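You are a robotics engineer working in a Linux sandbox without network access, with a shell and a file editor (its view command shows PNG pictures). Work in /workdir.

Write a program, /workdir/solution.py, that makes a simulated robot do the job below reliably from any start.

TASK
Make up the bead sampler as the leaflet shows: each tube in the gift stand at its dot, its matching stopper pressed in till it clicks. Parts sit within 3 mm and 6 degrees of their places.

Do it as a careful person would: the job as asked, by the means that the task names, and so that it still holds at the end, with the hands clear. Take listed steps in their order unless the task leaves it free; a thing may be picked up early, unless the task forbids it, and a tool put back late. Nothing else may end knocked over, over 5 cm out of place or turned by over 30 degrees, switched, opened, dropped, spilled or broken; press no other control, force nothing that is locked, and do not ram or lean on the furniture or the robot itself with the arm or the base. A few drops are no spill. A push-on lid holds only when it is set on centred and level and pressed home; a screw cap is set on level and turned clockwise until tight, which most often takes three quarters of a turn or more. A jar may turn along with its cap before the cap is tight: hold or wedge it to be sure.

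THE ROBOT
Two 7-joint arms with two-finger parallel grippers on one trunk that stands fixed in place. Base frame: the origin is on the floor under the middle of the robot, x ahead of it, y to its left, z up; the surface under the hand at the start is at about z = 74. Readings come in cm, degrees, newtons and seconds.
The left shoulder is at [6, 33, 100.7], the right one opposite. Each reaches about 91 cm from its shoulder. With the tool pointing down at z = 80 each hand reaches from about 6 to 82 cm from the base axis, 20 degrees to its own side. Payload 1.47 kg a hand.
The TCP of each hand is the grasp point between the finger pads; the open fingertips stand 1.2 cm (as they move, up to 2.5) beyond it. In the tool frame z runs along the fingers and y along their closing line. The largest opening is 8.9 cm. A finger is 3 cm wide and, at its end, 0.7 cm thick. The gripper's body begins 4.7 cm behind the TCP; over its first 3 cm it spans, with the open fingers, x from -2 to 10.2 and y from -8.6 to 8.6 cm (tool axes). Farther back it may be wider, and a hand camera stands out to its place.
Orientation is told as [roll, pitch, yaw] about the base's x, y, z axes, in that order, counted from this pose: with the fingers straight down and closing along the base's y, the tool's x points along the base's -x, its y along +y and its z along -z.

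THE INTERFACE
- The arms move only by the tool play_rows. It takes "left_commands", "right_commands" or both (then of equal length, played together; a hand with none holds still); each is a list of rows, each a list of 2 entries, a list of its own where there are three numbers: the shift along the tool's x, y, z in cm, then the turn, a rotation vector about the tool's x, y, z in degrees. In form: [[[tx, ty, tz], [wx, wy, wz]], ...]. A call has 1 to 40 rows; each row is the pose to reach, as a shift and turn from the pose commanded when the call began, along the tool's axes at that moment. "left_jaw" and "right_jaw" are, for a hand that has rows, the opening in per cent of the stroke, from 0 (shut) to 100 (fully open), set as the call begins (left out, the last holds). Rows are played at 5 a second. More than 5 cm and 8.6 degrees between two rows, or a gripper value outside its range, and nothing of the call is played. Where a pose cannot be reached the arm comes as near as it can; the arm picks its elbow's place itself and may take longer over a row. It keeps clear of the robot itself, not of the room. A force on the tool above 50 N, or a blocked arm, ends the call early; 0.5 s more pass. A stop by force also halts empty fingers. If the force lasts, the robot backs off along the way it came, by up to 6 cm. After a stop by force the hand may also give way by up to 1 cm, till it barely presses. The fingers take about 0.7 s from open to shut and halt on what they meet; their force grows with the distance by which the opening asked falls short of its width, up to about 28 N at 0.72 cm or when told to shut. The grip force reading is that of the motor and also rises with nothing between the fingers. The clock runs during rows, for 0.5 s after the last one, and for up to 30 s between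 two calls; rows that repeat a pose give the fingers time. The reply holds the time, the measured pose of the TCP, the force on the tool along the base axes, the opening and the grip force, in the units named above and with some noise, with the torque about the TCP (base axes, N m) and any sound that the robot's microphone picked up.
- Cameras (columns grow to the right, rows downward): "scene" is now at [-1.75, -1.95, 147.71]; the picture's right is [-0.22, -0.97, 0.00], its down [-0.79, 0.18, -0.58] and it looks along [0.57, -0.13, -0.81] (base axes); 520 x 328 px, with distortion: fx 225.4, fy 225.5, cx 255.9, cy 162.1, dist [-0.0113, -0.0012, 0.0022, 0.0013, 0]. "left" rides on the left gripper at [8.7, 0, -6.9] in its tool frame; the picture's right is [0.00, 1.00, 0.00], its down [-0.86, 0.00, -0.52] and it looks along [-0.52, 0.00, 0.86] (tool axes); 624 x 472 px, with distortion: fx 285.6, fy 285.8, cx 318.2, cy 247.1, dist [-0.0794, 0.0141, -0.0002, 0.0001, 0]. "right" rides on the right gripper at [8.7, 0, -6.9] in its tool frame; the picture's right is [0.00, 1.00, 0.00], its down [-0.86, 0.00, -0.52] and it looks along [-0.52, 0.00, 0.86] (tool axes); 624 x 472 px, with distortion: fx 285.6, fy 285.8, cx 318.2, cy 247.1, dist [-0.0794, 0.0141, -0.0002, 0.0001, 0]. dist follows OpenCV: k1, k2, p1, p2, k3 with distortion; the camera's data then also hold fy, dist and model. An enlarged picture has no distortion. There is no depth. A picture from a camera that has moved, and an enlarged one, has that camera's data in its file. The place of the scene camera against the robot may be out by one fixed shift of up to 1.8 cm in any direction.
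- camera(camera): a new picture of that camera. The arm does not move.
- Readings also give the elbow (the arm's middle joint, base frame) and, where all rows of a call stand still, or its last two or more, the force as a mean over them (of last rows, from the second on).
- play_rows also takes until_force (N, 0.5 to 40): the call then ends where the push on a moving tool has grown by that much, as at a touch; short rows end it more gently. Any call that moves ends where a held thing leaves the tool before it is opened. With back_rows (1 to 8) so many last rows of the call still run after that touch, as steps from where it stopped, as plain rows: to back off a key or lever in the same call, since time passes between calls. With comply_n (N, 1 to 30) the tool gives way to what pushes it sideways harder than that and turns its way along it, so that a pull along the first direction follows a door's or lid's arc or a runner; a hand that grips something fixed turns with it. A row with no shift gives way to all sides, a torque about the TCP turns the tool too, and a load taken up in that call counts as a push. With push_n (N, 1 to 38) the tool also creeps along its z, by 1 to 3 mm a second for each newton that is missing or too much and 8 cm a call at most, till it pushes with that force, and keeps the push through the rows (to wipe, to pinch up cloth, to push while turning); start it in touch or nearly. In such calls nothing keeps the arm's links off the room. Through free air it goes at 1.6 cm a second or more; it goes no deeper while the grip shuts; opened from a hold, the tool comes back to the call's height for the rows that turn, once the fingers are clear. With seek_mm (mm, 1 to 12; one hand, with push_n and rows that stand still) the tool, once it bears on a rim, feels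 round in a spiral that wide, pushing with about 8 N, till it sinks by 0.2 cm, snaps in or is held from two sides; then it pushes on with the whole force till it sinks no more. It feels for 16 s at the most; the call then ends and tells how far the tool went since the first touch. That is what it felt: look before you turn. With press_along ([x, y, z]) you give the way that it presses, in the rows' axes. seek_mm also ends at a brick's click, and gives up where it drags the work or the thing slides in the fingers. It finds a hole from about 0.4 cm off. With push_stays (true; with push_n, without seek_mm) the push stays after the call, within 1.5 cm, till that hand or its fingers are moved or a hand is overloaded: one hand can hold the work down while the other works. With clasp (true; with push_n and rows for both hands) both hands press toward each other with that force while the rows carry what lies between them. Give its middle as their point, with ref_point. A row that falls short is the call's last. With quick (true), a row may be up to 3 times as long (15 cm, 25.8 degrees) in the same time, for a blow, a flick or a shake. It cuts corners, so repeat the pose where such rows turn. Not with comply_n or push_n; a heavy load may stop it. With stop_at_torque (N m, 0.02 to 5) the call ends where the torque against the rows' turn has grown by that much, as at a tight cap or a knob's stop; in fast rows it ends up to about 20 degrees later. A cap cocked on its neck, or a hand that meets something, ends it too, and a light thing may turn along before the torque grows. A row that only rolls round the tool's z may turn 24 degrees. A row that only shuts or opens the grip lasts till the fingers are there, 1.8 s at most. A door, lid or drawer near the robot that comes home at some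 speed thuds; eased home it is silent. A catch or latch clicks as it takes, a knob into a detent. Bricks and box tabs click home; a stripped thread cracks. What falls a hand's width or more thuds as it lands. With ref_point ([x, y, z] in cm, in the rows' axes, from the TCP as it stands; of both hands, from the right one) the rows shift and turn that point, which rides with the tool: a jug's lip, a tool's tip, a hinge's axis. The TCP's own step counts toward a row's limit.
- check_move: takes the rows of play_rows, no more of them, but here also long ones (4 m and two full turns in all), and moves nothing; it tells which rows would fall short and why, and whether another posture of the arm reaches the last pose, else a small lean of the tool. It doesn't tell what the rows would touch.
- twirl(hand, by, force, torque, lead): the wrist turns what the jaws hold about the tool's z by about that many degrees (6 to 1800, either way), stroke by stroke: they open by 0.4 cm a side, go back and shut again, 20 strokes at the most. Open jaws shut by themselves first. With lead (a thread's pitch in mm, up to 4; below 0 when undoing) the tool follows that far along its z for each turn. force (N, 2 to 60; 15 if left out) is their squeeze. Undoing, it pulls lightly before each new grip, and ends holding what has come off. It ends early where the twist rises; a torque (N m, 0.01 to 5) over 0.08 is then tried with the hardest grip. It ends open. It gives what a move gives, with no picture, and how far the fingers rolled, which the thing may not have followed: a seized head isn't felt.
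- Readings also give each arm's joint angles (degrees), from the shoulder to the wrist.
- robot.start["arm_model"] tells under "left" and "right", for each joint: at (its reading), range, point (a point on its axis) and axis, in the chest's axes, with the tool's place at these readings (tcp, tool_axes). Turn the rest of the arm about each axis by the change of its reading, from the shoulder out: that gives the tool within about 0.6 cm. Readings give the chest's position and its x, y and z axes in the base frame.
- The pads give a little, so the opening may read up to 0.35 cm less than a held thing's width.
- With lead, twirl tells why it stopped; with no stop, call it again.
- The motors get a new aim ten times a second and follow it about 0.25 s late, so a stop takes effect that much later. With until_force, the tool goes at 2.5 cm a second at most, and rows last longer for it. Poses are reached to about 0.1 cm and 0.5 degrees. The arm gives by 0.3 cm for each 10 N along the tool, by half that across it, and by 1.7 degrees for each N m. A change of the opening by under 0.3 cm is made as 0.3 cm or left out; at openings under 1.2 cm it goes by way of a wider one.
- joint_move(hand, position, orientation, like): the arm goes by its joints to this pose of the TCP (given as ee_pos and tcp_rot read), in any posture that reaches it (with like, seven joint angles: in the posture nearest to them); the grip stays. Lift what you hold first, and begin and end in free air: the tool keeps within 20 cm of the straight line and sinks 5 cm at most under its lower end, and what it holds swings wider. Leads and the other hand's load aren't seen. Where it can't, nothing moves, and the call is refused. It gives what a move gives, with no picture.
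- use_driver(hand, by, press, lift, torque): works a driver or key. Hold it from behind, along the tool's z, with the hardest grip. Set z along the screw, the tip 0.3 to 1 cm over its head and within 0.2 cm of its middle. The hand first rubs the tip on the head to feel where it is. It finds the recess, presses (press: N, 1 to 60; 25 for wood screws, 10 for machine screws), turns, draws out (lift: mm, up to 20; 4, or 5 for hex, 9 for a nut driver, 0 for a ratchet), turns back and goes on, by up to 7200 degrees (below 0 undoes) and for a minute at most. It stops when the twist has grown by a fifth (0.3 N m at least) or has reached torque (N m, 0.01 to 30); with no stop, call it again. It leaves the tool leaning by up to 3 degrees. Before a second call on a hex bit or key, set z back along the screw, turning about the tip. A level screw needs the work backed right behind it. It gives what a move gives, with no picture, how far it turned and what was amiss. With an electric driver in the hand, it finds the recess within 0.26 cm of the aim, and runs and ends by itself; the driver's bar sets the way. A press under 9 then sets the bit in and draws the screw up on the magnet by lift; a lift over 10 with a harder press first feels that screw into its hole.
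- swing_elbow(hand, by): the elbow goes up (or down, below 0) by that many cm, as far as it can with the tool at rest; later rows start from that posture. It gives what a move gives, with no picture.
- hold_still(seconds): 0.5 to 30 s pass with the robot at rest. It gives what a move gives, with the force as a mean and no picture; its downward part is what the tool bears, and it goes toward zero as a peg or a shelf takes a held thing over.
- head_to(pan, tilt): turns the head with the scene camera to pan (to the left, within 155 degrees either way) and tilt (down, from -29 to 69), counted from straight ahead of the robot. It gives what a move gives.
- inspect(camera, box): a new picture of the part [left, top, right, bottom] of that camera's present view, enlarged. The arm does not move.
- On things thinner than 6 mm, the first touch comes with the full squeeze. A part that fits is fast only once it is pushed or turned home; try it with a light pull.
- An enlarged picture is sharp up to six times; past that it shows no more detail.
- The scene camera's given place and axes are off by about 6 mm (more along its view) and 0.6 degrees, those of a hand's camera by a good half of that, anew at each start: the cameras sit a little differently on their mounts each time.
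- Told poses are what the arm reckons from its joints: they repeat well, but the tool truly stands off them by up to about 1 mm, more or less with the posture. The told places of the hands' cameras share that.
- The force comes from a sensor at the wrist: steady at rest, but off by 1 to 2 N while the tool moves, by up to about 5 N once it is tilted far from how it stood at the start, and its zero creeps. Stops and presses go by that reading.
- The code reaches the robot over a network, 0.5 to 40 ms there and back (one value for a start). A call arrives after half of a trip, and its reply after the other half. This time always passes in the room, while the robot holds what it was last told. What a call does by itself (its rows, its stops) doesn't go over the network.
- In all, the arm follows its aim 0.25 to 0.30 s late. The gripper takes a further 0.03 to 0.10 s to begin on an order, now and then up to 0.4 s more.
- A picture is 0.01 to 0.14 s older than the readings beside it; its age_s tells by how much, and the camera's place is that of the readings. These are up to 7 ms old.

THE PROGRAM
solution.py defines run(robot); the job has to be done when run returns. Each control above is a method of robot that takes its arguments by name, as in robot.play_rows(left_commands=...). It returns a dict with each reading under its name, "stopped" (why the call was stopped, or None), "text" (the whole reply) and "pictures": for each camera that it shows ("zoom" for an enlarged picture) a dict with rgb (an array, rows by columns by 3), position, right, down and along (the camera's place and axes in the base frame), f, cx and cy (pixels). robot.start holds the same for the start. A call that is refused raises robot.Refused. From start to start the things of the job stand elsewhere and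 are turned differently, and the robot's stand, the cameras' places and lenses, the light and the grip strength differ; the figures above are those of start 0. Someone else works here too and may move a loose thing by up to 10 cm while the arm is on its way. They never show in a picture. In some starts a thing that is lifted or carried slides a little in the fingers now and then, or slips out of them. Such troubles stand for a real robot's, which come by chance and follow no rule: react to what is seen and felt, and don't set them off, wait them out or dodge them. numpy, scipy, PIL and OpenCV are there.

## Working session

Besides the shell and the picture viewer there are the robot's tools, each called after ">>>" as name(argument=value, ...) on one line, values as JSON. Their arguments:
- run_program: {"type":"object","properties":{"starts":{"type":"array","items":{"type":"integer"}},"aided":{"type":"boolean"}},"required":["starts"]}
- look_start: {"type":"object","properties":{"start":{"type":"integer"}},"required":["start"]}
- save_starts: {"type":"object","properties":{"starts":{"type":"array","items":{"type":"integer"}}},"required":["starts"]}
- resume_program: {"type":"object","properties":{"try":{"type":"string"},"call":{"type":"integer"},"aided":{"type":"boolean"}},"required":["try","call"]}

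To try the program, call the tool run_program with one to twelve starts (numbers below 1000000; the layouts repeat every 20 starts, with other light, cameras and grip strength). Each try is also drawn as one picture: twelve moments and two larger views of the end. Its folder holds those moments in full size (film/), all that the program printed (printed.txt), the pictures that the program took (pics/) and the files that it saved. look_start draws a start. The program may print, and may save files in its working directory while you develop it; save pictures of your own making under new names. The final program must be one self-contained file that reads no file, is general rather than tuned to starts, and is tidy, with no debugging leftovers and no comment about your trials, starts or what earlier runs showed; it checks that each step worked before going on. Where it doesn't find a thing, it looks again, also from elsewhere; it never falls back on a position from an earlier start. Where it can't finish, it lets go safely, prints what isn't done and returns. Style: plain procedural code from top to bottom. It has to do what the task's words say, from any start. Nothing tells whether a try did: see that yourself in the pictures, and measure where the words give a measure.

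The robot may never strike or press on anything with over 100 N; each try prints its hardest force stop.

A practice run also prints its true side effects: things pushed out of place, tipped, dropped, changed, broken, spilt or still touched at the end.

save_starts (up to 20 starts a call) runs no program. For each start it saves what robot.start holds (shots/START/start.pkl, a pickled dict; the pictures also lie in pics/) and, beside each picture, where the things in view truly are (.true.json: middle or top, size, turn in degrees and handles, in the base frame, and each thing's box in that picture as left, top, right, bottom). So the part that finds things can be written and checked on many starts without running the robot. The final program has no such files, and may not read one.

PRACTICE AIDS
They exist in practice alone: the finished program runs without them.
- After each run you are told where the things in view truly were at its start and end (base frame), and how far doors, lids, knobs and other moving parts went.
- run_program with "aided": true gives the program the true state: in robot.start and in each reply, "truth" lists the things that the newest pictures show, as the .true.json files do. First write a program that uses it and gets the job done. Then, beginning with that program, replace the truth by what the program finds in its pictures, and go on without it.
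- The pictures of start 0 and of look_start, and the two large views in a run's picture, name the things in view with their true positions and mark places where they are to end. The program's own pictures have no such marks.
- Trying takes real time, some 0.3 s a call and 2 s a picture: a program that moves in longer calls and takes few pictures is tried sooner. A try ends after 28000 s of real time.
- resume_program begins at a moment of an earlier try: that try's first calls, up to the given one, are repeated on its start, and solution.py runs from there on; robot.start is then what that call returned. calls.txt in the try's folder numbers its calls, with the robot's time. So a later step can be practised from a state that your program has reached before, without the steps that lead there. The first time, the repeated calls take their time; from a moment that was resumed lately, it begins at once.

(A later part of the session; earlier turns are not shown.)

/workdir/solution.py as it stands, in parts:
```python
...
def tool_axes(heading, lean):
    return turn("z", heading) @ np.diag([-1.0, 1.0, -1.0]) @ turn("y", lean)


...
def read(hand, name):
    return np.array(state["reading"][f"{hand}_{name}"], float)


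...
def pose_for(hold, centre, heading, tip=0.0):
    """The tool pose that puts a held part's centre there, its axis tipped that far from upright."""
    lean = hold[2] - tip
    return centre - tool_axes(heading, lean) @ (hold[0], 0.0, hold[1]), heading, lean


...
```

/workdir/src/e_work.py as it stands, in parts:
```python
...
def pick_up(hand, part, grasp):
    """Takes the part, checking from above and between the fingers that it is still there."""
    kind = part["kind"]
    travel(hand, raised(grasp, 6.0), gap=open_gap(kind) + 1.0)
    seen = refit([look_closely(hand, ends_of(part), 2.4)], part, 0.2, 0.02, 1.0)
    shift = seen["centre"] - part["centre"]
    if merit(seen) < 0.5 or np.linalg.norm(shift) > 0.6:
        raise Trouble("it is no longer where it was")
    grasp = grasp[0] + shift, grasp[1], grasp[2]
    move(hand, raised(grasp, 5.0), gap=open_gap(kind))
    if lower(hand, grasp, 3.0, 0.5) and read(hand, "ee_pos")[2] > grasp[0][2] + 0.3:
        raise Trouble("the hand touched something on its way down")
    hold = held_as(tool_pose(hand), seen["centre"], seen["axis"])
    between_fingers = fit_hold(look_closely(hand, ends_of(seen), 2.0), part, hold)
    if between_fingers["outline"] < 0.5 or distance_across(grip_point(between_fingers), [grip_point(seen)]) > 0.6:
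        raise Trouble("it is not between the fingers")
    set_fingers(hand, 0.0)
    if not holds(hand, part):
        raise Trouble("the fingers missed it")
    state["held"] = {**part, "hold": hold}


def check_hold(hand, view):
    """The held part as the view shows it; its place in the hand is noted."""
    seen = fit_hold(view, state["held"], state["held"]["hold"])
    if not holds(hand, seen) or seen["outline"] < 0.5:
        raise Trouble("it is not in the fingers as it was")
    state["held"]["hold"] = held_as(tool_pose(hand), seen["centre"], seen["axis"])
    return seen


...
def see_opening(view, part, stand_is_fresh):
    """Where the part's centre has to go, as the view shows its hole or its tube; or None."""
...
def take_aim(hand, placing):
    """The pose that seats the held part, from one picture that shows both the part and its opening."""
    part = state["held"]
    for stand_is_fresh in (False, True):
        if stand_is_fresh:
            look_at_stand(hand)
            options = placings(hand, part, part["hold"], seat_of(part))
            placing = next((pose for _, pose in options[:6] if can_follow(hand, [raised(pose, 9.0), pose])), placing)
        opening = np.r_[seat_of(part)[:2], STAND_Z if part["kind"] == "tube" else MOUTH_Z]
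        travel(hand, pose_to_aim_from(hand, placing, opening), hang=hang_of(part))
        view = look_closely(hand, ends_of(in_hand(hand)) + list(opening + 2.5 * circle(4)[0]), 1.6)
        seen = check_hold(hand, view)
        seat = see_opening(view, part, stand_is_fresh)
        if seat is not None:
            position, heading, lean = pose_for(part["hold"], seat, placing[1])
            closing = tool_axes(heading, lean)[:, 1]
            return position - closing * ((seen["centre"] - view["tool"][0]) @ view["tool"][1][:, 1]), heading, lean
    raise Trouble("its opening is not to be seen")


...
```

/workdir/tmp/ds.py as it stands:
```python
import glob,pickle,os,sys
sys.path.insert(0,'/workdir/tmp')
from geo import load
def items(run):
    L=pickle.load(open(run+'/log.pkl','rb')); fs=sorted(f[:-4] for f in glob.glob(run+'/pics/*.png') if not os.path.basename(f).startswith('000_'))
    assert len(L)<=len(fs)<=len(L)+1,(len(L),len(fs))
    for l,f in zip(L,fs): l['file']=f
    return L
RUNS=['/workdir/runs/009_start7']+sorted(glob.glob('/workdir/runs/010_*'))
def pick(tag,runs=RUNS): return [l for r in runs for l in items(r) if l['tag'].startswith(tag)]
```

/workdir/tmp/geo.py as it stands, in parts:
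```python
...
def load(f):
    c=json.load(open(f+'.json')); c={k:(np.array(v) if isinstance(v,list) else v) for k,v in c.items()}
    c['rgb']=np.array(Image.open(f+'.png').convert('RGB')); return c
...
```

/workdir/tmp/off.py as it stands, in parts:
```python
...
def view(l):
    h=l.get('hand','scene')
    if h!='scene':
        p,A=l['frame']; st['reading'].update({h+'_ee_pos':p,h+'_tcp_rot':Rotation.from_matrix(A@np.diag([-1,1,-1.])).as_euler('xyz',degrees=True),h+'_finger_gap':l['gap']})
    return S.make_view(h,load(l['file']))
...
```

```bash
cd /workdir && cat src/d_plan.py src/z_dev.py tmp/off.py tmp/mont.py; ls runs | tail -8; ls runs/011_start100
```

```text
# ---------------------------------------------------------------- planning

def box_points(xs, ys, zs, pitch):
    sides = [np.linspace(a, b, int(abs(b - a) / pitch) + 2) for a, b in (xs, ys, zs)]
    return np.stack(np.meshgrid(*sides), -1).reshape(-1, 3)


def hand_points(gap):
    """Points on the fingers, and on the rest of the hand and wrist, in the tool frame."""
    inner = gap / 2
    pad = np.vstack([box_points((-1.5, 1.5), (inner, inner + 0.7), (-1.5, 2.5), 0.75),
                     box_points((-0.8, 0.8), (inner + 1.35, inner + 1.35), (-1.5, 1.6), 0.8)])
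    rest = [box_points((-1.3, 1.3), (inner + out, inner + out), (back, back), 0.9)
            for out, back in ((0.7, -1.6), (1.7, -1.8), (2.8, -2.8), (4.0, -3.5), (5.2, -4.2))]
    rest += [box_points((-2.1, 2.1), (0, 5.3), (-4.7, -4.7), 1.1),
             box_points((-3.0, 3.0), (0, 5.3), (-12, -8), 2.0),
             box_points((-5.7, -5.7), (0, 1.5), (-12.5, -8.4), 1.5),
             box_points((7.3, 9.5), (0, 1.5), (-7.4, -6.2), 1.2),
             box_points((11.0, 11.0), (0, 1.5), (-10, -8.2), 1.5),
             box_points((-5.0, 5.0), (0, 5.0), (-30, -17), 5.0)]
    return [np.vstack([half, half * (1, -1, 1)]) for half in (pad, np.vstack(rest))]


def prisms(without):
    """All that stands on the table, as rows of x, y, yaw, half length, half width, rounding, top."""
    board, stand = state["board"], state["stand"]
    rows = [(*placed(board, (*holder, 0))[:2], board[2], 2.0, 2.0, 0, HOLDER_Z) for holder in HOLDERS]
    rows.append((*stand, 3.9, 11.5, 0, DOT_Z))
    rows.append((*placed(stand, (HOLE_X, 0, 0))[:2], stand[2], 2.0, 11.5, 0, STAND_Z))
    for key, part in state["parts"].items():
        if key != without:
            half, radius, axis = HALF[part["kind"]], WIDTH[part["kind"]] / 2, part["axis"]
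            level = np.hypot(axis[0], axis[1])
            rows.append((*part["centre"][:2], np.degrees(np.arctan2(axis[1], axis[0])), half * level, 0, radius,
                         part["centre"][2] + half * abs(axis[2]) + radius * level))
    return np.array(rows)


def prism_distance(points, rows):
    offset = points[:, None, :2] - rows[:, :2]
    cos, sin = np.cos(np.radians(rows[:, 2])), np.sin(np.radians(rows[:, 2]))
    along = abs(offset[..., 0] * cos + offset[..., 1] * sin) - rows[:, 3]
    across = abs(offset[..., 1] * cos - offset[..., 0] * sin) - rows[:, 4]
    beside = np.hypot(along.clip(0), across.clip(0)) + np.maximum(along, across).clip(None, 0) - rows[:, 5]
    above = points[:, None, 2] - rows[:, 6]
    return (np.hypot(beside.clip(0), above.clip(0)) + np.maximum(beside, above).clip(None, 0)).min()


def clearance(pose, points, rows):
    """How far the hand stays from all things; the fingertips may come close to table and board."""
    axes = tool_axes(*pose[1:])
    fingers, rest = (pose[0] + cloud @ axes.T for cloud in points)
    every = np.vstack([fingers, rest])
    floors = np.array([(*state["board"], *BOARD_HALF, 0, BOARD_Z), (0, 0, 0, 500, 500, 0, TABLE_Z)])
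    own, height = own_place(state["leaflet"], every), every[:, 2] - TABLE_Z
    leaflet = np.max([LEAFLET_SLOPE * height - own[:, 0], abs(own[:, 1]) - LEAFLET_HALF, height - LEAFLET_HEIGHT], 0)
    aside = WORK_HALF_WIDTH - abs(every[:, 1] - state["board"][1])
    return min(prism_distance(every, rows), 6 * prism_distance(fingers, floors),
               prism_distance(rest, floors) - 0.3, leaflet.min() - 1.0, aside.min())


def strain(hand, pose):
    """0 for an easy pose, more towards the end of the reach or of the wrist's turn; None if beyond."""
    axes, base = tool_axes(*pose[1:]), shoulder(hand)
    wrist = pose[0] - 24.7 * axes[:, 2]
    elbow = (base + wrist) / 2 + UP * np.sqrt(max(4.0, 32.5 ** 2 - (np.linalg.norm(wrist - base) - 7.6) ** 2 / 4))
    inward = axes.T @ (elbow - wrist)
    stretch = np.linalg.norm(wrist + 7.6 * axes[:, :2] @ unit(inward[:2]) - base)
    twist = abs(np.degrees(np.arctan2(inward[1], -inward[0])))
    bend = np.degrees(np.arccos(-unit(inward)[2]))
    wound = abs(SIDE[hand] * (pose[1] - bearing(hand, pose[0])) - 180)
    if not 18 < stretch < 63.3 or twist > 160 or wound > 170 or not 15 < bend < 125:
        return None
    return max(0.0, stretch - 59) / 4 + max(0.0, twist - 130) / 30


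def pose_cost(hand, pose, points, rows):
    """What speaks against working at this pose; None if it will not do."""
    strains = [strain(hand, pose), strain(hand, raised(pose, max(0.0, CLEAR_Z + 6 - pose[0][2])))]
    room = -1 if None in strains else clearance(pose, points, rows)
    return None if room < 0.25 else max(strains) + 4 * max(0.0, 1.1 - room)


def headings(hand, step=15):
    return SIDE[hand] * np.arange(-30.0, 331.0, step)


def held_as(pose, centre, axis):
    """A part's place in the hand: its centre's x and z, and its axis's angle from the tool's -z to its x."""
    axes = tool_axes(*pose[1:])
    inside, along = axes.T @ (centre - pose[0]), axes.T @ axis
    return np.array([inside[0], inside[2], np.degrees(np.arctan2(along[0], -along[2]))])


def pose_for(hold, centre, heading, tip=0.0):
    """The tool pose that puts a held part's centre there, its axis tipped that far from upright."""
    lean = hold[2] - tip
    return centre - tool_axes(heading, lean) @ (hold[0], 0.0, hold[1]), heading, lean


def open_gap(kind):
    return WIDTH[kind] + 1.3


def grip_point(part):
    return part["centre"] + GRIP_AT[part["kind"]] * part["axis"]


def grasps(hand, part, lean):
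    """The clear grasps of a part at one lean, as (cost, pose), the best first."""
    kind, axis = part["kind"], part["axis"]
    options = headings(hand)
    if abs(axis[2]) < 0.995:
        options = np.degrees(np.arctan2(axis[1], axis[0])) + np.arange(-540.0, 541.0, 180.0)
    points, rows = hand_points(open_gap(kind)), prisms((kind, part["colour"]))
    found = []
    for heading in options:
        for across, depth, extra in PAD_SPOTS[kind]:
            pose = grip_point(part) - tool_axes(heading, lean) @ (across, 0.0, depth), heading, lean
            if strain(hand, pose) is None:
                break
            cost = pose_cost(hand, pose, points, rows)
            if cost is not None:
                found.append((cost + extra + abs(SIDE[hand] * heading - 80) / 600, pose))
                if cost < 0.3:
                    break
    return sorted(found, key=lambda option: option[0])


def placings(hand, part, hold, centre, tip=0.0):
    """The clear poses that put a held part at the centre, as (cost, pose), the best first."""
    points, rows = hand_points(WIDTH[part["kind"]] + 0.9), prisms((part["kind"], part["colour"]))
    if part["kind"] == "stopper":
        rows = rows[(np.linalg.norm(rows[:, :2] - centre[:2], axis=1) > 0.6) | (rows[:, 6] < MOUTH_Z - 1)]
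    found = []
    for heading in headings(hand):
        pose = pose_for(hold, centre, heading, tip)
        cost = pose_cost(hand, pose, points, rows)
        if cost is not None:
            found.append((cost + abs(SIDE[hand] * heading - 90) / 300, pose))
    return sorted(found, key=lambda option: option[0])


def seat_of(part):
    """Where the part's centre has to end."""
    return placed(state["stand"], (HOLE_X, ROW[state["order"].index(part["colour"])], SEAT_Z[part["kind"]]))


def hang_of(part):
    return 0.0 if not part else 7.5 if part["kind"] == "tube" else 4.0


def nearer_hand(point):
    return "left" if point[1] > state["board"][1] else "right"


def first_that_works(plans, part):
    """The cheapest (cost, hand, grasp, placing) whose whole way the robot can follow."""
    for _, hand, grasp, placing in sorted(plans, key=lambda plan: plan[0])[:25]:
        take_turn(hand)
        if can_follow(hand, route(tool_pose(hand), grasp) + route(grasp, placing, hang_of(part))):
            return hand, grasp, placing
    return None


def plan_to_seat(part):
    """A hand, a grasp and a placing that bring the part straight to its seat, or None."""
    plans = []
    for lean in sorted(LEANS, key=abs):
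        for hand in SIDE:
            extra = abs(lean) / 12 + (hand != nearer_hand(part["centre"]))
            if plans and extra > min(plan[0] for plan in plans) + 1.5:
                continue
            for grasp_cost, grasp in grasps(hand, part, lean)[:3]:
                hold = held_as(grasp, part["centre"], part["axis"])
                if LEANS[0] - 1 < hold[2] < LEANS[-1] + 1:
                    for cost, placing in placings(hand, part, hold, seat_of(part))[:2]:
                        plans.append((extra + grasp_cost + cost + abs(hold[2]) / 12
                                      + abs(placing[1] - grasp[1]) / 300, hand, grasp, placing))
    return first_that_works(plans, part)


def free_places(hand):
    """Spots on the board with room all round, those in front of the stand on this hand's side first."""
    grid = placed(state["board"], box_points((-10.5, 10.5), (-29, 29), (BOARD_Z, BOARD_Z), 3.0)[::2])
    rows, handy = prisms(None), placed(state["board"], (-6.0, SIDE[hand] * 15.0, BOARD_Z))
    room = np.array([min(6.0, prism_distance(spot[None], rows)) for spot in grid])
    order = np.argsort(np.linalg.norm(grid - handy, axis=1) - 6 * room)
    return [grid[k] for k in order if room[k] > 3.0][:8]


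def resting(part, spot, tip):
    """The centre of a part that touches the spot, its axis tipped that far from upright."""
    cos, sin = np.cos(np.radians(tip)), abs(np.sin(np.radians(tip)))
    return spot + UP * max(radius * sin - height * cos for height, radius, *_ in RIMS[part["kind"]])


def set_downs(hand, part, hold, tips):
    """Clear poses that set a held part down on the board at one of these tips, as (cost, pose), the best first."""
    found = []
    for spot in free_places(hand):
        for tip in tips:
            tip += 360 * round((hold[2] - tip) / 360)
            for drop in (0.0, 0.25, 0.5) if LEANS[0] - 4 < hold[2] - tip < LEANS[-1] + 4 else ():
                options = placings(hand, part, hold, resting(part, spot, tip) + drop * UP, tip)
                found += [(cost + 3 * drop + abs(pose[2]) / 40, pose) for cost, pose in options[:2]]
                if options:
                    break
        if len(found) >= 4:
            break
    return sorted(found, key=lambda option: option[0])


def plan_to_turn(part):
    """A hand, a grasp and a placing that leave the part handier: stood up, or laid down if it is upside down."""
    tips = (TOPPLING, -TOPPLING) if part["axis"][2] < -0.7 else (0.0,)
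    plans = []
    for hand in sorted(SIDE, key=lambda hand: hand != nearer_hand(part["centre"])):
        for lean in LEANS:
            for grasp_cost, grasp in grasps(hand, part, lean)[:1]:
                hold = held_as(grasp, part["centre"], part["axis"])
                plans += [(grasp_cost + cost + abs(lean) / 40, hand, grasp, placing)
                          for cost, placing in set_downs(hand, part, hold, tips)[:2]]
        plan = first_that_works(plans, part)
        if plan:
            return plan
    raise Trouble("no hand has a clear way to it")


# ---- DEV
import time as _t, pickle as _p, traceback as _tb
np.set_printoptions(precision=2, suppress=True, linewidth=200)
_N=[0]; _LOG=[]
def _d(x):
    if isinstance(x,dict) and 'kind' in x: return f"{x['colour']} {x['kind']} {x['centre']} ax{x['axis']} o{x.get('outline',0):.2f} t{x.get('tint',0):.2f} m{merit(x) if 'tint' in x else 0:.2f}"
    if isinstance(x,tuple): return '('+', '.join(_d(y) for y in x)+')'
    if isinstance(x,float): return '%.2f'%x
    return str(x)
_call=call
def call(name,**a):
    r=_call(name,**a); _N[0]+=1
    if r.get('stopped') and 'until_force' not in a: print('      #%d stop'%_N[0],name,r['stopped'])
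    if 'heard' in r.get('text','') : print('      #%d'%_N[0],r['text'][r['text'].index('heard'):][:60].replace('\n',' '))
    return r
_mv=make_view
def make_view(camera,picture):
    v=_mv(camera,picture); v['n']=_N[0]
    _LOG.append(dict(n=_N[0],hand=camera,frame=v.get('tool'),gap=float(read(camera,'finger_gap')) if camera in SIDE else 0,by=[f.name for f in _tb.extract_stack()[-5:-1]],
        state={k:_p.loads(_p.dumps(state[k])) for k in state if k not in('robot','reading')}))
    return v
def _wrap(name,show):
    f=globals()[name]
    def g(*a,**k):
        t=_t.process_time(); r=f(*a,**k); s=show(r,*a)
        if s is not None: print('  #%d %.0fs %s'%(_N[0],state['reading']['time'],name),s,'[%.1f]'%(_t.process_time()-t))
        return r
    globals()[name]=g
import sys as _s
_wrap('find_workplace',lambda r:(state['board'],state['leaflet']))
_wrap('find_stand',lambda r,v:(state['stand'],''.join(c[0] for c in state['order'])))
_wrap('calibrate',lambda r,h,v:(state['mount'][h],state['stand']))
_wrap('search_views',lambda r,*a:_d(r))
_wrap('look_into',lambda r,*a:_d(r))
_wrap('refit',lambda r,*a:_s._getframe(2).f_code.co_name+' '+_d(r) if _s._getframe(2).f_code.co_name in('pick_up','see_opening','seat_part','check_work') else None)
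_wrap('fit_hold',lambda r,v,p,h:f"{h} -> {held_as(tool_pose(v['camera']),r['centre'],r['axis'])} y{(r['centre']-v['tool'][0])@v['tool'][1][:,1]:.2f} o{r['outline']:.2f}")
_wrap('see_opening',lambda r,v,p,f:_d(None if r is None else r-seat_of(p)))
_wrap('plan_to_seat',lambda r,p:_d(r))
_wrap('plan_to_turn',lambda r,p:_d(r))
_wrap('lower',lambda r,h,g,*a:f"{r} {read(h,'ee_pos')-g[0]} F{read(h,'wrist_force')}")
_wrap('press',lambda r,h,*a:f"{r} {read(h,'ee_pos')} F{read(h,'wrist_force')}")
_run=run
def run(robot):
    try: _run(robot)
    except Exception: print(_tb.format_exc()); raise
    finally: _p.dump(_LOG,open('log.pkl','wb'))
    print('cpu %.0f'%_t.process_time()); print(' '*3000)
import sys,types,json,pickle,time,numpy as np,cv2,glob,os
sys.path.insert(0,'/workdir/tmp')
from geo import load
from ds import *
from PIL import Image
from scipy.spatial.transform import Rotation
S=types.ModuleType('S')
exec(compile(''.join(open(f).read() for f in sorted(glob.glob('/workdir/src/[a-e]_*.py'))),'sol','exec'),S.__dict__)
st=S.state
def reset():
    st.clear(); st.update(mount={k:np.zeros(6) for k in('left','right','scene')},white={k:np.ones(3,np.float32)*180 for k in('left','right','scene')},parts={},reading={})
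def view(l):
    h=l.get('hand','scene')
    if h!='scene':
        p,A=l['frame']; st['reading'].update({h+'_ee_pos':p,h+'_tcp_rot':Rotation.from_matrix(A@np.diag([-1,1,-1.])).as_euler('xyz',degrees=True),h+'_finger_gap':l['gap']})
    return S.make_view(h,load(l['file']))
def draw(v,pts,col=(255,0,255),im=None):
    im=np.ascontiguousarray(v['rgb'].clip(0,255).astype(np.uint8)) if im is None else im
    for u in S.project(v,np.reshape(pts,(-1,3))):
        if abs(u).max()<5000: cv2.circle(im,(int(u[0]*16),int(u[1]*16)),14,col,-1,cv2.LINE_AA,4)
    return im
def sheet(ims,cols,name='/workdir/tmp/a.png',sc=1):
    ims=[cv2.resize(i,(int(624*sc),int(472*sc)),interpolation=cv2.INTER_AREA) for i in ims]; ims+=[0*ims[0]]*(-len(ims)%cols)
    Image.fromarray(np.vstack([np.hstack(ims[k:k+cols]) for k in range(0,len(ims),cols)])).save(name)
np.set_printoptions(precision=2,suppress=True,linewidth=170)
import sys
from PIL import Image, ImageDraw
out=sys.argv[1]; cols=int(sys.argv[2]); sc=float(sys.argv[3]); fs=sys.argv[4:]
ims=[Image.open(f).convert('RGB') for f in fs]
w=int(max(i.width for i in ims)*sc); h=int(max(i.height for i in ims)*sc)
W=Image.new('RGB',(w*cols,h*((len(ims)+cols-1)//cols)))
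for k,(i,f) in enumerate(zip(ims,fs)):
    i=i.resize((int(i.width*sc),int(i.height*sc)),Image.LANCZOS)
    ImageDraw.Draw(i).text((3,3),'/'.join(f.split('/')[-3::2]) if f.count('/')>1 else f,fill=(255,0,255))
    W.paste(i,(w*(k%cols),h*(k//cols)))
W.save(out)
010_start18
010_start22
010_start25
010_start3
010_start34
010_start8
011_start100
011_start101
calls.txt
film
film.png
log.pkl
pics
printed.txt
solution.py
```

```bash
cd /workdir && grep -v '^ *$' runs/011_start100/printed.txt | sed -n '20,140p' | cut -c1-190; sed -n 186,200p runs/011_start100/calls.txt | cut -c1-330
```

```text
  #45 82s fit_hold [-0.35  3.57  9.7 ] -> [-0.47  3.6  11.15] y0.10 o0.85 [0.2]
  #48 88s fit_hold [-0.35  3.57  9.7 ] -> [-0.43  3.68  9.85] y0.09 o0.85 [0.2]
  #48 88s see_opening [-0.08 -0.1   0.  ] [0.0]
  #51 94s lower True [-0.06 -0.01  0.44] F[-0.4 -0.1  0.1] [0.0]
  #54 97s refit seat_part blue tube [ 52.92 -20.44  79.74] ax[0. 0. 1.] o0.80 t0.56 m1.35 [0.1]
  #58 102s look_into green tube [56.46  6.05 79.23] ax[0. 0. 1.] o0.70 t0.39 m0.94 [0.8]
  #59 102s plan_to_seat (left, ([56.46  6.05 82.83], 90.00, 0.00), ([ 53.05 -16.12  83.35], 90.00, 0.00)) [1.6]
  #61 107s refit pick_up green tube [56.4   5.98 79.23] ax[0. 0. 1.] o0.74 t0.36 m0.98 [0.1]
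  #63 111s lower False [-0.   -0.05 -0.01] F[-0.2  0.  -0.3] [0.0]
  #64 111s fit_hold [-0.05  3.59  0.  ] -> [-0.43  3.32  8.46] y0.03 o0.63 [0.2]
  #67 116s fit_hold [-0.05  3.59  0.  ] -> [-0.06  3.64  0.13] y0.09 o0.80 [0.2]
  #67 116s see_opening [-0.07 -0.12  0.  ] [0.0]
  #70 121s lower True [-0.09 -0.03  2.84] F[-0.5 -0.5 -0.7] [0.0]
  #73 123s fit_hold [-0.06  3.64  0.13] -> [-0.04  3.61  0.11] y0.11 o0.78 [0.2]
  #73 123s see_opening [-0.11 -0.11  0.  ] [0.0]
  #76 128s lower True [-0.06 -0.07  2.92] F[-0.7  0.3 -1.1] [0.0]
  #79 130s fit_hold [-0.04  3.61  0.11] -> [-0.05  3.63  0.26] y0.11 o0.80 [0.2]
  #79 130s see_opening [-0.07 -0.1   0.  ] [0.0]
  #82 135s lower True [ 0.05 -0.04  2.95] F[-0.3 -0.2 -0.9] [0.0]
  #85 138s fit_hold [-0.05  3.63  0.26] -> [-0.09  3.67  0.03] y0.10 o0.79 [0.2]
  #85 138s see_opening [ 0.05 -0.11  0.  ] [0.0]
  #88 142s lower True [-0.03 -0.04  3.17] F[-0.3 -0.3  0.6] [0.0]
  #91 144s fit_hold [-0.09  3.67  0.03] -> [-0.05  3.63  0.33] y0.09 o0.80 [0.2]
  #91 144s see_opening [ 0.03 -0.1   0.  ] [0.0]
  #94 151s lower True [ 0.07 -0.06  0.43] F[-0.2  0.2  0.3] [0.0]
  #97 153s refit seat_part green tube [ 53.01 -16.31  79.78] ax[0. 0. 1.] o0.76 t0.45 m1.14 [0.1]
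  #101 159s look_into yellow tube [42.54  8.91 78.96] ax[0. 0. 1.] o0.80 t0.69 m1.52 [0.3]
  #102 159s plan_to_seat (left, ([42.54  8.91 82.56], 90.00, 0.00), ([ 53.07 -11.92  83.35], 90.00, 0.00)) [1.1]
  #104 162s refit pick_up yellow tube [42.54  8.87 78.95] ax[0. 0. 1.] o0.81 t0.55 m1.36 [0.1]
  #106 166s lower False [-0.04  0.06  0.01] F[-0.1 -0.5 -0.4] [0.0]
  #107 166s fit_hold [ 0.08  3.61 -0.2 ] -> [0.07 3.6  0.59] y0.00 o0.87 [0.2]
  #110 171s fit_hold [ 0.08  3.61 -0.2 ] -> [0.06 3.65 0.16] y0.11 o0.83 [0.2]
  #110 171s see_opening [ 0.   -0.12  0.  ] [0.0]
  #113 175s lower True [-0.05 -0.01  2.88] F[-0.5 -0.1 -0.6] [0.0]
  #116 178s fit_hold [0.06 3.65 0.16] -> [0.06 3.63 0.11] y0.10 o0.82 [0.2]
  #116 178s see_opening [ 0.01 -0.09  0.  ] [0.0]
  #119 182s lower True [-0.01 -0.06  2.98] F[-0.4  0.1 -0.5] [0.0]
  #122 185s fit_hold [0.06 3.63 0.11] -> [0.03 3.67 0.19] y0.07 o0.83 [0.2]
  #122 185s see_opening [ 0.03 -0.1   0.  ] [0.0]
  #125 191s lower True [-0.02 -0.03  0.43] F[ 0.  -0.7  0.1] [0.0]
  #128 194s refit seat_part yellow tube [ 53.11 -11.95  79.75] ax[0. 0. 1.] o0.74 t0.44 m1.09 [0.1]
  #132 200s look_into orange tube [49.53 21.91 78.97] ax[0. 0. 1.] o0.75 t0.67 m1.36 [0.3]
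  #133 200s plan_to_seat (left, ([49.53 21.91 82.57], 90.00, 0.00), ([53.09 -7.72 83.35], 90.00, 0.00)) [0.9]
  #135 203s refit pick_up orange tube [49.55 21.84 78.97] ax[0. 0. 1.] o0.78 t0.58 m1.35 [0.1]
  #137 207s lower False [0.   0.04 0.05] F[ 0.1 -0.3 -0.4] [0.0]
  #138 207s fit_hold [0.02 3.65 0.3 ] -> [-0.08  3.67  1.48] y0.07 o0.84 [0.2]
  #141 212s fit_hold [0.02 3.65 0.3 ] -> [-0.05  3.72  0.74] y0.11 o0.81 [0.2]
  #141 212s see_opening [-0.03 -0.11  0.  ] [0.0]
  #144 216s lower True [-0.03  0.01  2.96] F[-0.4  0.  -0.2] [0.0]
  #147 219s fit_hold [-0.05  3.72  0.74] -> [-0.04  3.75  0.66] y0.08 o0.79 [0.2]
  #147 219s see_opening [-0.02 -0.09  0.  ] [0.0]
  #150 225s lower True [-0.01 -0.02  0.39] F[ 0.2 -0.6 -0.3] [0.0]
  #153 228s refit seat_part orange tube [53.05 -7.87 79.71] ax[0. 0. 1.] o0.72 t0.37 m0.95 [0.1]
  #157 233s look_into red tube [52.97 12.75 78.88] ax[0. 0. 1.] o0.81 t0.42 m1.19 [0.3]
  #158 233s plan_to_seat (left, ([52.97 12.75 82.48], 90.00, 0.00), ([53.1  -3.52 83.35], 90.00, 0.00)) [1.0]
  #160 236s refit pick_up red tube [52.94 12.68 78.89] ax[0. 0. 1.] o0.85 t0.33 m1.13 [0.1]
  #162 240s lower False [ 0.09 -0.02  0.03] F[-0.1 -0.5  0.1] [0.0]
  #163 240s fit_hold [-0.01  3.63 -0.1 ] -> [0.03 3.59 0.28] y0.12 o0.89 [0.2]
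  #166 245s fit_hold [-0.01  3.63 -0.1 ] -> [-0.04  3.64  0.29] y0.13 o0.80 [0.1]
  #166 245s see_opening [-0.09 -0.1   0.  ] [0.0]
  #169 251s lower True [-0.01  0.06  0.41] F[-0.1 -0.3 -0.2] [0.0]
  #172 254s refit seat_part red tube [52.98 -3.66 79.72] ax[0. 0. 1.] o0.69 t0.54 m1.08 [0.1]
  #179 265s look_into red stopper [ 42.68 -36.58  76.35] ax[0. 0. 1.] o0.79 t0.97 m1.00 [0.3]
  #180 265s plan_to_seat (right, ([ 42.68 -36.58  78.6 ], -90.00, 0.00), ([53.1  -3.52 85.9 ], -90.00, 0.00)) [0.6]
  #182 268s refit pick_up red stopper [ 42.71 -36.59  76.35] ax[0. 0. 1.] o0.81 t0.97 m1.04 [0.1]
  #184 272s lower False [ 0.06 -0.02 -0.03] F[ 0.1 -0.1  0.6] [0.0]
  #185 272s fit_hold [0.01 2.22 0.1 ] -> [-0.01  2.29  0.18] y-0.10 o0.85 [0.2]
  #188 278s fit_hold [0.01 2.22 0.1 ] -> [-0.06  2.32  0.82] y0.03 o0.78 [0.2]
  #188 278s refit see_opening red tube [53.14 -3.6  79.75] ax[0. 0. 1.] o0.77 t0.51 m1.23 [0.1]
  #188 278s see_opening [ 0.03 -0.08  0.  ] [0.1]
  #191 282s lower True [-0.01  0.01  0.59] F[0.2 0.  1.2] [0.0]
      #192 heard: snap
  #193 285s press True [52.86 -3.62 85.94] F[2.1 1.9 2.4] [0.0]
  #196 288s refit seat_part red stopper [52.93 -3.61 83.67] ax[0. 0. 1.] o0.82 t0.92 m1.03 [0.1]
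  #200 293s look_into orange stopper [ 60.08 -22.98  76.33] ax[0. 0. 1.] o0.82 t0.98 m1.05 [0.3]
  #201 293s plan_to_seat (right, ([ 60.08 -22.98  78.58], -165.00, 0.00), ([53.09 -7.72 85.9 ], -90.00, 0.00)) [1.8]
  #203 299s refit pick_up orange stopper [ 60.15 -23.01  76.33] ax[0. 0. 1.] o0.82 t0.98 m1.06 [0.1]
  #205 303s lower False [ 0.03  0.04 -0.08] F[ 0.3 -0.1  0.3] [0.0]
  #206 303s fit_hold [-0.04  2.17 -0.  ] -> [-0.06  2.18  0.15] y0.00 o0.86 [0.2]
  #209 309s fit_hold [-0.04  2.17 -0.  ] -> [-0.12  2.2   0.2 ] y0.02 o0.77 [0.2]
  #209 309s refit see_opening orange tube [53.09 -7.81 79.75] ax[0. 0. 1.] o0.74 t0.37 m1.00 [0.1]
  #209 309s see_opening [ 0.   -0.09  0.  ] [0.1]
  #212 313s lower True [0.05 0.05 0.61] F[-0.2  0.   1.2] [0.0]
      #213 heard: snap
  #214 316s press True [52.88 -7.68 85.86] F[2.2 1.4 2.5] [0.0]
  #217 319s refit seat_part orange stopper [52.99 -7.82 83.65] ax[0. 0. 1.] o0.84 t0.85 m1.02 [0.1]
  #221 324s look_into yellow stopper [ 50.61 -32.21  76.28] ax[0. 0. 1.] o0.85 t0.97 m1.11 [0.3]
  #222 324s plan_to_seat (right, ([ 50.61 -32.21  78.53], -90.00, 0.00), ([ 53.07 -11.92  85.9 ], -90.00, 0.00)) [0.7]
  #224 327s refit pick_up yellow stopper [ 50.58 -32.21  76.29] ax[0. 0. 1.] o0.84 t0.98 m1.09 [0.1]
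  #226 331s lower False [-0.03  0.01  0.  ] F[-0.1  0.   0.5] [0.0]
  #227 331s fit_hold [-0.01  2.25  0.  ] -> [0.   2.22 0.21] y0.01 o0.85 [0.2]
  #230 336s fit_hold [-0.01  2.25  0.  ] -> [-0.01  2.22  0.33] y0.05 o0.81 [0.2]
  #230 336s refit see_opening yellow tube [ 53.13 -11.94  79.75] ax[0. 0. 1.] o0.73 t0.40 m1.03 [0.1]
  #230 336s see_opening [ 0.06 -0.02  0.  ] [0.1]
  #233 341s lower True [ 0.05 -0.02  0.59] F[ 0.  -0.2  0.8] [0.0]
      #234 heard: snap
  #235 344s press True [ 52.82 -12.03  85.88] F[3.  0.3 2. ] [0.0]
  #238 346s refit seat_part yellow stopper [ 52.92 -12.03  83.66] ax[0. 0. 1.] o0.84 t0.93 m1.07 [0.1]
  #242 351s look_into green stopper [ 58.71 -37.37  76.32] ax[0. 0. 1.] o0.68 t0.95 m0.81 [0.9]
  #243 351s plan_to_seat (right, ([ 58.71 -37.37  78.57], -90.00, 0.00), ([ 53.05 -16.12  85.9 ], -90.00, 0.00)) [0.6]
  #245 356s refit pick_up green stopper [ 58.67 -37.4   76.33] ax[0. 0. 1.] o0.82 t0.94 m1.04 [0.1]
  #247 360s lower False [ 0.06 -0.04  0.  ] F[ 0.3 -0.1  0.5] [0.0]
  #248 360s fit_hold [0.04 2.25 0.1 ] -> [0.07 2.27 0.18] y-0.10 o0.84 [0.2]
  #251 365s fit_hold [0.04 2.25 0.1 ] -> [0.03 2.24 1.44] y0.03 o0.82 [0.2]
  #251 365s refit see_opening green tube [ 52.99 -16.3   79.75] ax[0. 0. 1.] o0.73 t0.41 m1.03 [0.1]
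  #251 365s see_opening [-0.06 -0.18  0.  ] [0.1]
  #254 369s lower True [-0.03  0.03  0.67] F[ 0.  -0.2  0.8] [0.0]
      #255 heard: snap
  #256 372s press True [ 52.75 -16.41  85.94] F[2.8 0.6 1.4] [0.0]
  #259 375s refit seat_part green stopper [ 52.74 -16.29  83.68] ax[0. 0. 1.] o0.81 t0.97 m1.04 [0.1]
  #263 379s look_into blue stopper [ 44.28 -25.19  76.35] ax[ 0.   -0.01  1.  ] o0.74 t0.98 m0.93 [1.1]
  #264 379s plan_to_seat (right, ([ 44.28 -25.19  78.6 ], -90.00, 0.00), ([ 53.03 -20.31  85.9 ], -90.00, -0.44)) [0.9]
  #266 384s refit pick_up blue stopper [ 44.25 -25.2   76.35] ax[ 0.   -0.01  1.  ] o0.81 t0.97 m1.03 [0.1]
  #268 388s lower False [0.   0.01 0.02] F[ 0.3 -0.1  0.3] [0.0]
  #269 388s fit_hold [ 0.    2.27 -0.65] -> [ 0.04  2.3  -0.06] y0.01 o0.85 [0.2]
  #272 392s fit_hold [ 0.    2.27 -0.65] -> [ 0.02  2.26 -0.54] y0.03 o0.80 [0.2]
  #272 392s refit see_opening blue tube [ 52.87 -20.47  79.75] ax[0. 0. 1.] o0.71 t0.56 m1.16 [0.1]
  #272 392s see_opening [-0.16 -0.15  0.  ] [0.1]
  #275 396s lower True [0.08 0.03 0.66] F[ 0.  -0.3  0.9] [0.0]
      #276 heard: snap
  #277 399s press True [ 52.52 -20.53  85.95] F[1.6 0.6 0.5] [0.0]
186 274.0 s play_rows
187 277.8 s play_rows
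188 277.8 s inspect
189 279.2 s play_rows
190 280.2 s play_rows
191 282.2 s play_rows
192 284.4 s play_rows
193 285.4 s play_rows
194 286.9 s play_rows
195 288.1 s play_rows
196 288.1 s inspect
197 290.6 s play_rows
198 290.6 s inspect
199 292.6 s play_rows
200 292.6 s inspect
```

```bash
cd /workdir && python3 - <<'E'
import re
s=open('src/e_work.py').read()
s=s.replace('''        seen = check_hold(hand, view)
        seat = see_opening(view, part, stand_is_fresh)
        if seat is not None:
            position, heading, lean = pose_for(part["hold"], seat, placing[1])
            closing = tool_axes(heading, lean)[:, 1]
            return position - closing * ((seen["centre"] - view["tool"][0]) @ view["tool"][1][:, 1]), heading, lean
''','''        check_hold(hand, view)
        seat = see_opening(view, part, stand_is_fresh)
        if seat is not None:
            return pose_for(part["hold"], seat, placing[1])
''')
s=s.replace('''    """The held part as the view shows it; its place in the hand is noted."""''','''    """Notes where the view shows the held part in the hand."""''')
s=s.replace('''seen["centre"], seen["axis"])
    return seen


def pose_to_aim''','''seen["centre"], seen["axis"])


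def pose_to_aim''')
open('src/e_work.py','w').write(s)
E
ls shots/0 shots/0/pics; python3 -c "
import json
d=json.load(open('/workdir/shots/0/pics/000_scene.true.json'));print(type(d)); print(json.dumps(d)[:900])"; grep -n "truth" src/aided.py | head
cat > tmp/exp1.py <<'E'
import numpy as np
from scipy.spatial.transform import Rotation
np.set_printoptions(precision=2,suppress=True)
STILL=[[[0,0,0],[0,0,0]]]
def run(robot):
    def show(tag,r):
        t=robot.camera(camera='scene')['truth']
        t=t if isinstance(t,list) else t.get('things',t)
        s=[x for x in t if 'stand' in x['name'] or x['name'].startswith('red')]
        print(tag,r['time'],r['right_ee_pos'],r['right_tcp_rot'],'F',r['right_wrist_force'],'snap' in r['text'],[(x['name'][:8],x.get('middle') or x.get('top')) for x in s])
    show('start',robot.start)
    r=robot.play_rows(right_commands=STILL*8,push_n=22,comply_n=1,press_along=[0,0,1]); show('press',r)
    r=robot.play_rows(right_commands=STILL*8,push_n=1,comply_n=1,press_along=[0,0,1]); show('unload',r)
    r=robot.play_rows(right_commands=STILL*8,push_n=1,comply_n=1,press_along=[0,0,1]); show('unload',r)
    r=robot.play_rows(right_commands=STILL*4,right_jaw=38); show('open',r)
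    r=robot.play_rows(right_commands=[[[0,0,-3],[0,0,0]],[[0,0,-6],[0,0,0]]]); show('up',r)
E
cp tmp/exp1.py solution.py
```

```text
shots/0:
pics
start.pkl

shots/0/pics:
000_left.json
000_left.png
000_left.true.json
000_right.json
000_right.png
000_right.true.json
000_scene.json
000_scene.png
000_scene.true.json
<class 'dict'>
{"time_s": 0.0, "things": [{"name": "red bead tube", "centre": [53.0, 12.7, 78.9], "size": [2.2, 2.2, 7.5], "yaw": 47.0, "tilt": 0, "foot_top_z": [75.2, 82.7], "box": [182, 149, 193, 166]}, {"name": "orange bead tube", "centre": [49.6, 21.9, 78.9], "size": [2.2, 2.2, 7.5], "yaw": 4.0, "tilt": 0, "foot_top_z": [75.2, 82.7], "box": [156, 161, 168, 178]}, {"name": "yellow bead tube", "centre": [42.6, 8.9, 78.9], "size": [2.2, 2.2, 7.5], "yaw": -55.0, "tilt": 0, "foot_top_z": [75.2, 82.7], "box": [195, 171, 204, 187]}, {"name": "green bead tube", "centre": [56.5, 6.0, 79.2], "size": [2.2, 2.2, 7.5], "yaw": -90.0, "tilt": 0, "foot_top_z": [75.5, 83.0], "box": [199, 139, 208, 152]}, {"name": "blue bead tube", "centre": [58.2, 20.8, 78.9], "size": [2.2, 2.2, 7.5], "yaw": -30.0, "tilt": 0, "foot_top_z": [75.2, 82.7], "box": [159, 143, 172, 159]}, {"name": "red stopper", "centre": [42.6, -36.7, 7
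5:def truth(reply):
6:    for t in reply.get('truth',[]): state['truth'][t['name']]=t
14:    truth(r)
15:    LOG.append(dict(tag=tag,hand=hand,frame=tool_frame(hand),gap=float(read(hand,'finger_gap')),truth={t['name']:t for t in r['truth']},known=dict(state['truth'])))
19:    T=state['truth']
29:    t=state['truth'][tname(k,c)]; p,A=tool_frame(hand)
39:    state.update(robot=robot,reading=robot.start,busy=None,truth={},parts={})
40:    truth(robot.start)
43:    r=call('camera',camera='scene'); truth(r); LOG.append(dict(tag='scene',truth={t['name']:t for t in r['truth']}))
83:            if read(h,'finger_gap')<1.5: print('LOST',state['truth'][tname(k,c)]); set_fingers(h,8); snap(h,'lost'); sync(); continue
```

```bash
cd /workdir && sed -i "s/x.get('middle') or x.get('top')/x['centre'],x['yaw']/" tmp/exp1.py && cp tmp/exp1.py solution.py
```

```text
(no output)
```

>>> resume_program(try="011_start100", call=191, aided=true)

```text
start 100: the program ran to its end; ended at 291 s after 11 calls; force stops 0; side effects: none; picture: runs/012_start100/film.png
truly, at the start (base frame, cm): red bead tube middle [53.0, 12.7, 78.9], turned 47.0 degrees; orange bead tube middle [49.6, 21.9, 78.9], turned 4.0 degrees; yellow bead tube middle [42.6, 8.9, 78.9], turned -55.0 degrees; green bead tube middle [56.5, 6.0, 79.2], turned -90.0 degrees; blue bead tube middle [58.2, 20.8, 78.9], turned -30.0 degrees; red stopper middle [42.6, -36.7, 76.2], turned -99.0 degrees; orange stopper middle [60.0, -23.1, 76.2], turned 119.0 degrees; yellow stopper middle [50.5, -32.3, 76.2], turned 127.0 degrees; green stopper middle [58.6, -37.5, 76.2], turned -156.0 degrees; blue stopper middle [44.2, -25.3, 76.2], turned -36.0 degrees; walnut gift stand middle [52.5,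 -12.0, 77.0], turned -90.0 degrees; cream project board middle [50.0, -12.0, 75.8], turned -90.0 degrees
truly, at the end (base frame, cm): red bead tube middle [52.9, -3.7, 79.7], turned 46.0 degrees; orange bead tube middle [53.0, -7.9, 79.7], turned 4.0 degrees; yellow bead tube middle [53.1, -12.0, 79.7], turned -55.0 degrees; green bead tube middle [53.0, -16.3, 79.7], turned -90.0 degrees; blue bead tube middle [53.2, -20.4, 79.7], turned 1.0 degrees; red stopper middle [52.9, -3.7, 83.7], turned -99.0 degrees; orange stopper middle [60.0, -23.1, 76.2], turned 119.0 degrees; yellow stopper middle [50.5, -32.3, 76.2], turned 127.0 degrees; green stopper middle [58.6, -37.5, 76.2], turned -156.0 degrees; blue stopper middle [44.2, -25.3, 76.2], turned -36.0 degrees; walnut gift stand middle [52.5, -12.0, 77.0], turned -89.0 degrees; cream project board middle [50.0, -12.0, 75.8], turned -90.0 degrees; leaflet middle [77.6, -20.4, 87.3], turned -90.0 degrees
start 282.2 [53.1, -3.57, 86.12] [0.0, 0.8, -90.0] F [0.2, 0.0, 1.2] False [('red bead', [53.1, -3.6, 79.7], 47.0), ('red stop', [53.1, -3.6, 83.8], -99.0), ('walnut g', [52.6, -12.0, 77.0], -90.0)]
press 284.4 [53.18, -3.45, 85.91] [0.3, 1.0, -90.5] F [-1.9, -1.0, 22.0] True [('red bead', [53.1, -3.5, 79.7], 46.0), ('red stop', [53.2, -3.5, 83.6], -99.0), ('walnut g', [52.6, -12.0, 77.0], -90.0)]
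unload 286.6 [52.81, -3.63, 85.95] [0.6, 1.1, -90.1] F [-0.4, 0.3, 1.1] False [('red bead', [52.9, -3.7, 79.8], 46.0), ('red stop', [52.9, -3.7, 83.7], -99.0), ('walnut g', [52.5, -12.0, 77.0], -89.0)]
unload 288.8 [52.84, -3.62, 85.95] [0.7, 1.1, -90.1] F [-0.1, 0.2, 0.6] False [('red bead', [52.9, -3.7, 79.8], 46.0), ('red stop', [52.9, -3.7, 83.7], -99.0), ('walnut g', [52.5, -12.0, 77.0], -89.0)]
open 290.4 [52.84, -3.62, 85.95] [0.7, 1.1, -90.1] F [0.0, 0.0, 0.4] False [('red bead', [52.9, -3.7, 79.7], 46.0), ('red stop', [52.9, -3.7, 83.7], -99.0), ('walnut g', [52.5, -12.0, 77.0], -89.0)]
up 291.4 [52.67, -3.85, 91.89] [0.6, 1.1, -90.1] F [0.4, 0.3, 0.2] False [('red bead', [52.9, -3.7, 79.7], 46.0), ('red stop', [52.9, -3.7, 83.7], -99.0), ('walnut g', [52.5, -12.0, 77.0], -89.0)]
```

```bash
cd /workdir && cat > tmp/exp1.py <<'E'
import numpy as np
from scipy.spatial.transform import Rotation
np.set_printoptions(precision=2,suppress=True)
STILL=[[[0,0,0],[0,0,0]]]
def run(robot):
    def show(tag,r):
        t=robot.camera(camera='scene')['truth']
        s=[x for x in t if 'stand' in x['name'] or x['name'].startswith('red')]
        print(tag,r['time'],r['right_ee_pos'],r['right_tcp_rot'],'F',r['right_wrist_force'],'snap' in r['text'],[(x['centre'],x['yaw']) for x in s])
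    show('start',robot.start)
    r=robot.play_rows(right_commands=STILL*8,push_n=22,press_along=[0,0,1]); show('press',r)
    for k in range(3):
        if r['right_wrist_force'][2]>2:
            r=robot.play_rows(right_commands=[[[0,0,-r['right_wrist_force'][2]/16],[0,0,0]]]*2); show('unload',r)
    r=robot.play_rows(right_commands=STILL*4,right_jaw=38); show('open',r)
    r=robot.play_rows(right_commands=[[[0,0,-3],[0,0,0]],[[0,0,-6],[0,0,0]]]); show('up',r)
E
cp tmp/exp1.py solution.py
```

```text
(no output)
```

>>> resume_program(try="011_start100", call=191, aided=true)

```text
start 100: the program ran to its end; ended at 289 s after 11 calls; force stops 0; side effects: none; picture: runs/013_start100/film.png
truly, at the start (base frame, cm): red bead tube middle [53.0, 12.7, 78.9], turned 47.0 degrees; orange bead tube middle [49.6, 21.9, 78.9], turned 4.0 degrees; yellow bead tube middle [42.6, 8.9, 78.9], turned -55.0 degrees; green bead tube middle [56.5, 6.0, 79.2], turned -90.0 degrees; blue bead tube middle [58.2, 20.8, 78.9], turned -30.0 degrees; red stopper middle [42.6, -36.7, 76.2], turned -99.0 degrees; orange stopper middle [60.0, -23.1, 76.2], turned 119.0 degrees; yellow stopper middle [50.5, -32.3, 76.2], turned 127.0 degrees; green stopper middle [58.6, -37.5, 76.2], turned -156.0 degrees; blue stopper middle [44.2, -25.3, 76.2], turned -36.0 degrees; walnut gift stand middle [52.5, -12.0, 77.0], turned -90.0 degrees; cream project board middle [50.0, -12.0, 75.8], turned -90.0 degrees
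truly, at the end (base frame, cm): red bead tube middle [53.0, -3.6, 79.7], turned 46.0 degrees; orange bead tube middle [53.2, -7.8, 79.7], turned 4.0 degrees; yellow bead tube middle [53.2, -11.9, 79.7], turned -55.0 degrees; green bead tube middle [53.1, -16.2, 79.7], turned -90.0 degrees; blue bead tube middle [53.2, -20.4, 79.7], turned 0.0 degrees; red stopper middle [53.0, -3.6, 83.7], turned -99.0 degrees; orange stopper middle [60.0, -23.1, 76.2], turned 119.0 degrees; yellow stopper middle [50.5, -32.3, 76.2], turned 127.0 degrees; green stopper middle [58.6, -37.5, 76.2], turned -156.0 degrees; blue stopper middle [44.2, -25.3, 76.2], turned -36.0 degrees; walnut gift stand middle [52.6, -12.0, 77.0], turned -90.0 degrees; cream project board middle [50.0, -12.0, 75.8], turned -90.0 degrees; leaflet middle [77.6, -20.4, 87.3], turned -90.0 degrees
start 282.2 [53.1, -3.57, 86.12] [0.0, 0.8, -90.0] F [0.2, 0.0, 1.2] False [([53.1, -3.6, 79.7], 47.0), ([53.1, -3.6, 83.8], -99.0), ([52.6, -12.0, 77.0], -90.0)]
press 284.4 [53.29, -3.31, 85.93] [0.4, 1.0, -89.9] F [-4.3, -2.1, 21.7] True [([53.2, -3.5, 79.7], 46.0), ([53.3, -3.4, 83.7], -99.0), ([52.6, -12.0, 77.0], -90.0)]
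unload 285.4 [53.13, -3.51, 85.93] [0.0, 1.0, -89.9] F [-0.1, 0.8, 3.1] False [([53.1, -3.6, 79.8], 46.0), ([53.2, -3.6, 83.7], -99.0), ([52.6, -12.0, 77.0], -90.0)]
unload 286.4 [53.14, -3.56, 85.99] [0.0, 1.1, -89.9] F [0.0, 1.5, -0.4] False [([53.1, -3.6, 79.8], 46.0), ([53.1, -3.6, 83.7], -99.0), ([52.6, -12.0, 77.0], -90.0)]
open 288.0 [53.11, -3.58, 86.09] [0.0, 1.1, -89.9] F [-0.1, 0.0, 0.6] False [([53.0, -3.6, 79.7], 46.0), ([53.0, -3.6, 83.7], -99.0), ([52.6, -12.0, 77.0], -90.0)]
up 289.2 [53.14, -3.66, 92.08] [0.0, 1.1, -90.0] F [0.1, -0.1, 0.6] False [([53.0, -3.6, 79.7], 46.0), ([53.0, -3.6, 83.7], -99.0), ([52.6, -12.0, 77.0], -90.0)]
```

```bash
cd /workdir && cat > tmp/exp1.py <<'E'
import numpy as np
from scipy.spatial.transform import Rotation
np.set_printoptions(precision=2,suppress=True)
STILL=[[[0,0,0],[0,0,0]]]
def run(robot):
    def show(tag,r):
        t=robot.camera(camera='scene')['truth']
        s=[x for x in t if 'stand' in x['name'] or x['name'].startswith('red')]
        print(tag,r['time'],r['right_ee_pos'],r['right_tcp_rot'],'F',r['right_wrist_force'],'snap' in r['text'],[(x['centre'],x['yaw']) for x in s])
    show('start',robot.start)
    P0=np.array(robot.start['right_ee_pos']); A=Rotation.from_euler('xyz',robot.start['right_tcp_rot'],degrees=True).as_matrix()@np.diag([-1,1,-1.])
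    r=robot.play_rows(right_commands=STILL*8,push_n=22,comply_n=1,press_along=[0,0,1]); show('press',r)
    for k in range(8):
        F=np.array(r['right_wrist_force'])-(0,0,0)
        if F[2]<2: break
        sh=np.r_[(P0-r['right_ee_pos'])[:2]+0.04*F[:2],min(F[2],max(4,F[2]/2.5))/16]
        r=robot.play_rows(right_commands=[[(A.T@sh).tolist(),[0,0,0]]]*2); show('unload',r)
    r=robot.play_rows(right_commands=STILL*4,right_jaw=38); show('open',r)
    r=robot.play_rows(right_commands=[[[0,0,-3],[0,0,0]],[[0,0,-6],[0,0,0]]]); show('up',r)
E
cp tmp/exp1.py solution.py
```

```text
(no output)
```

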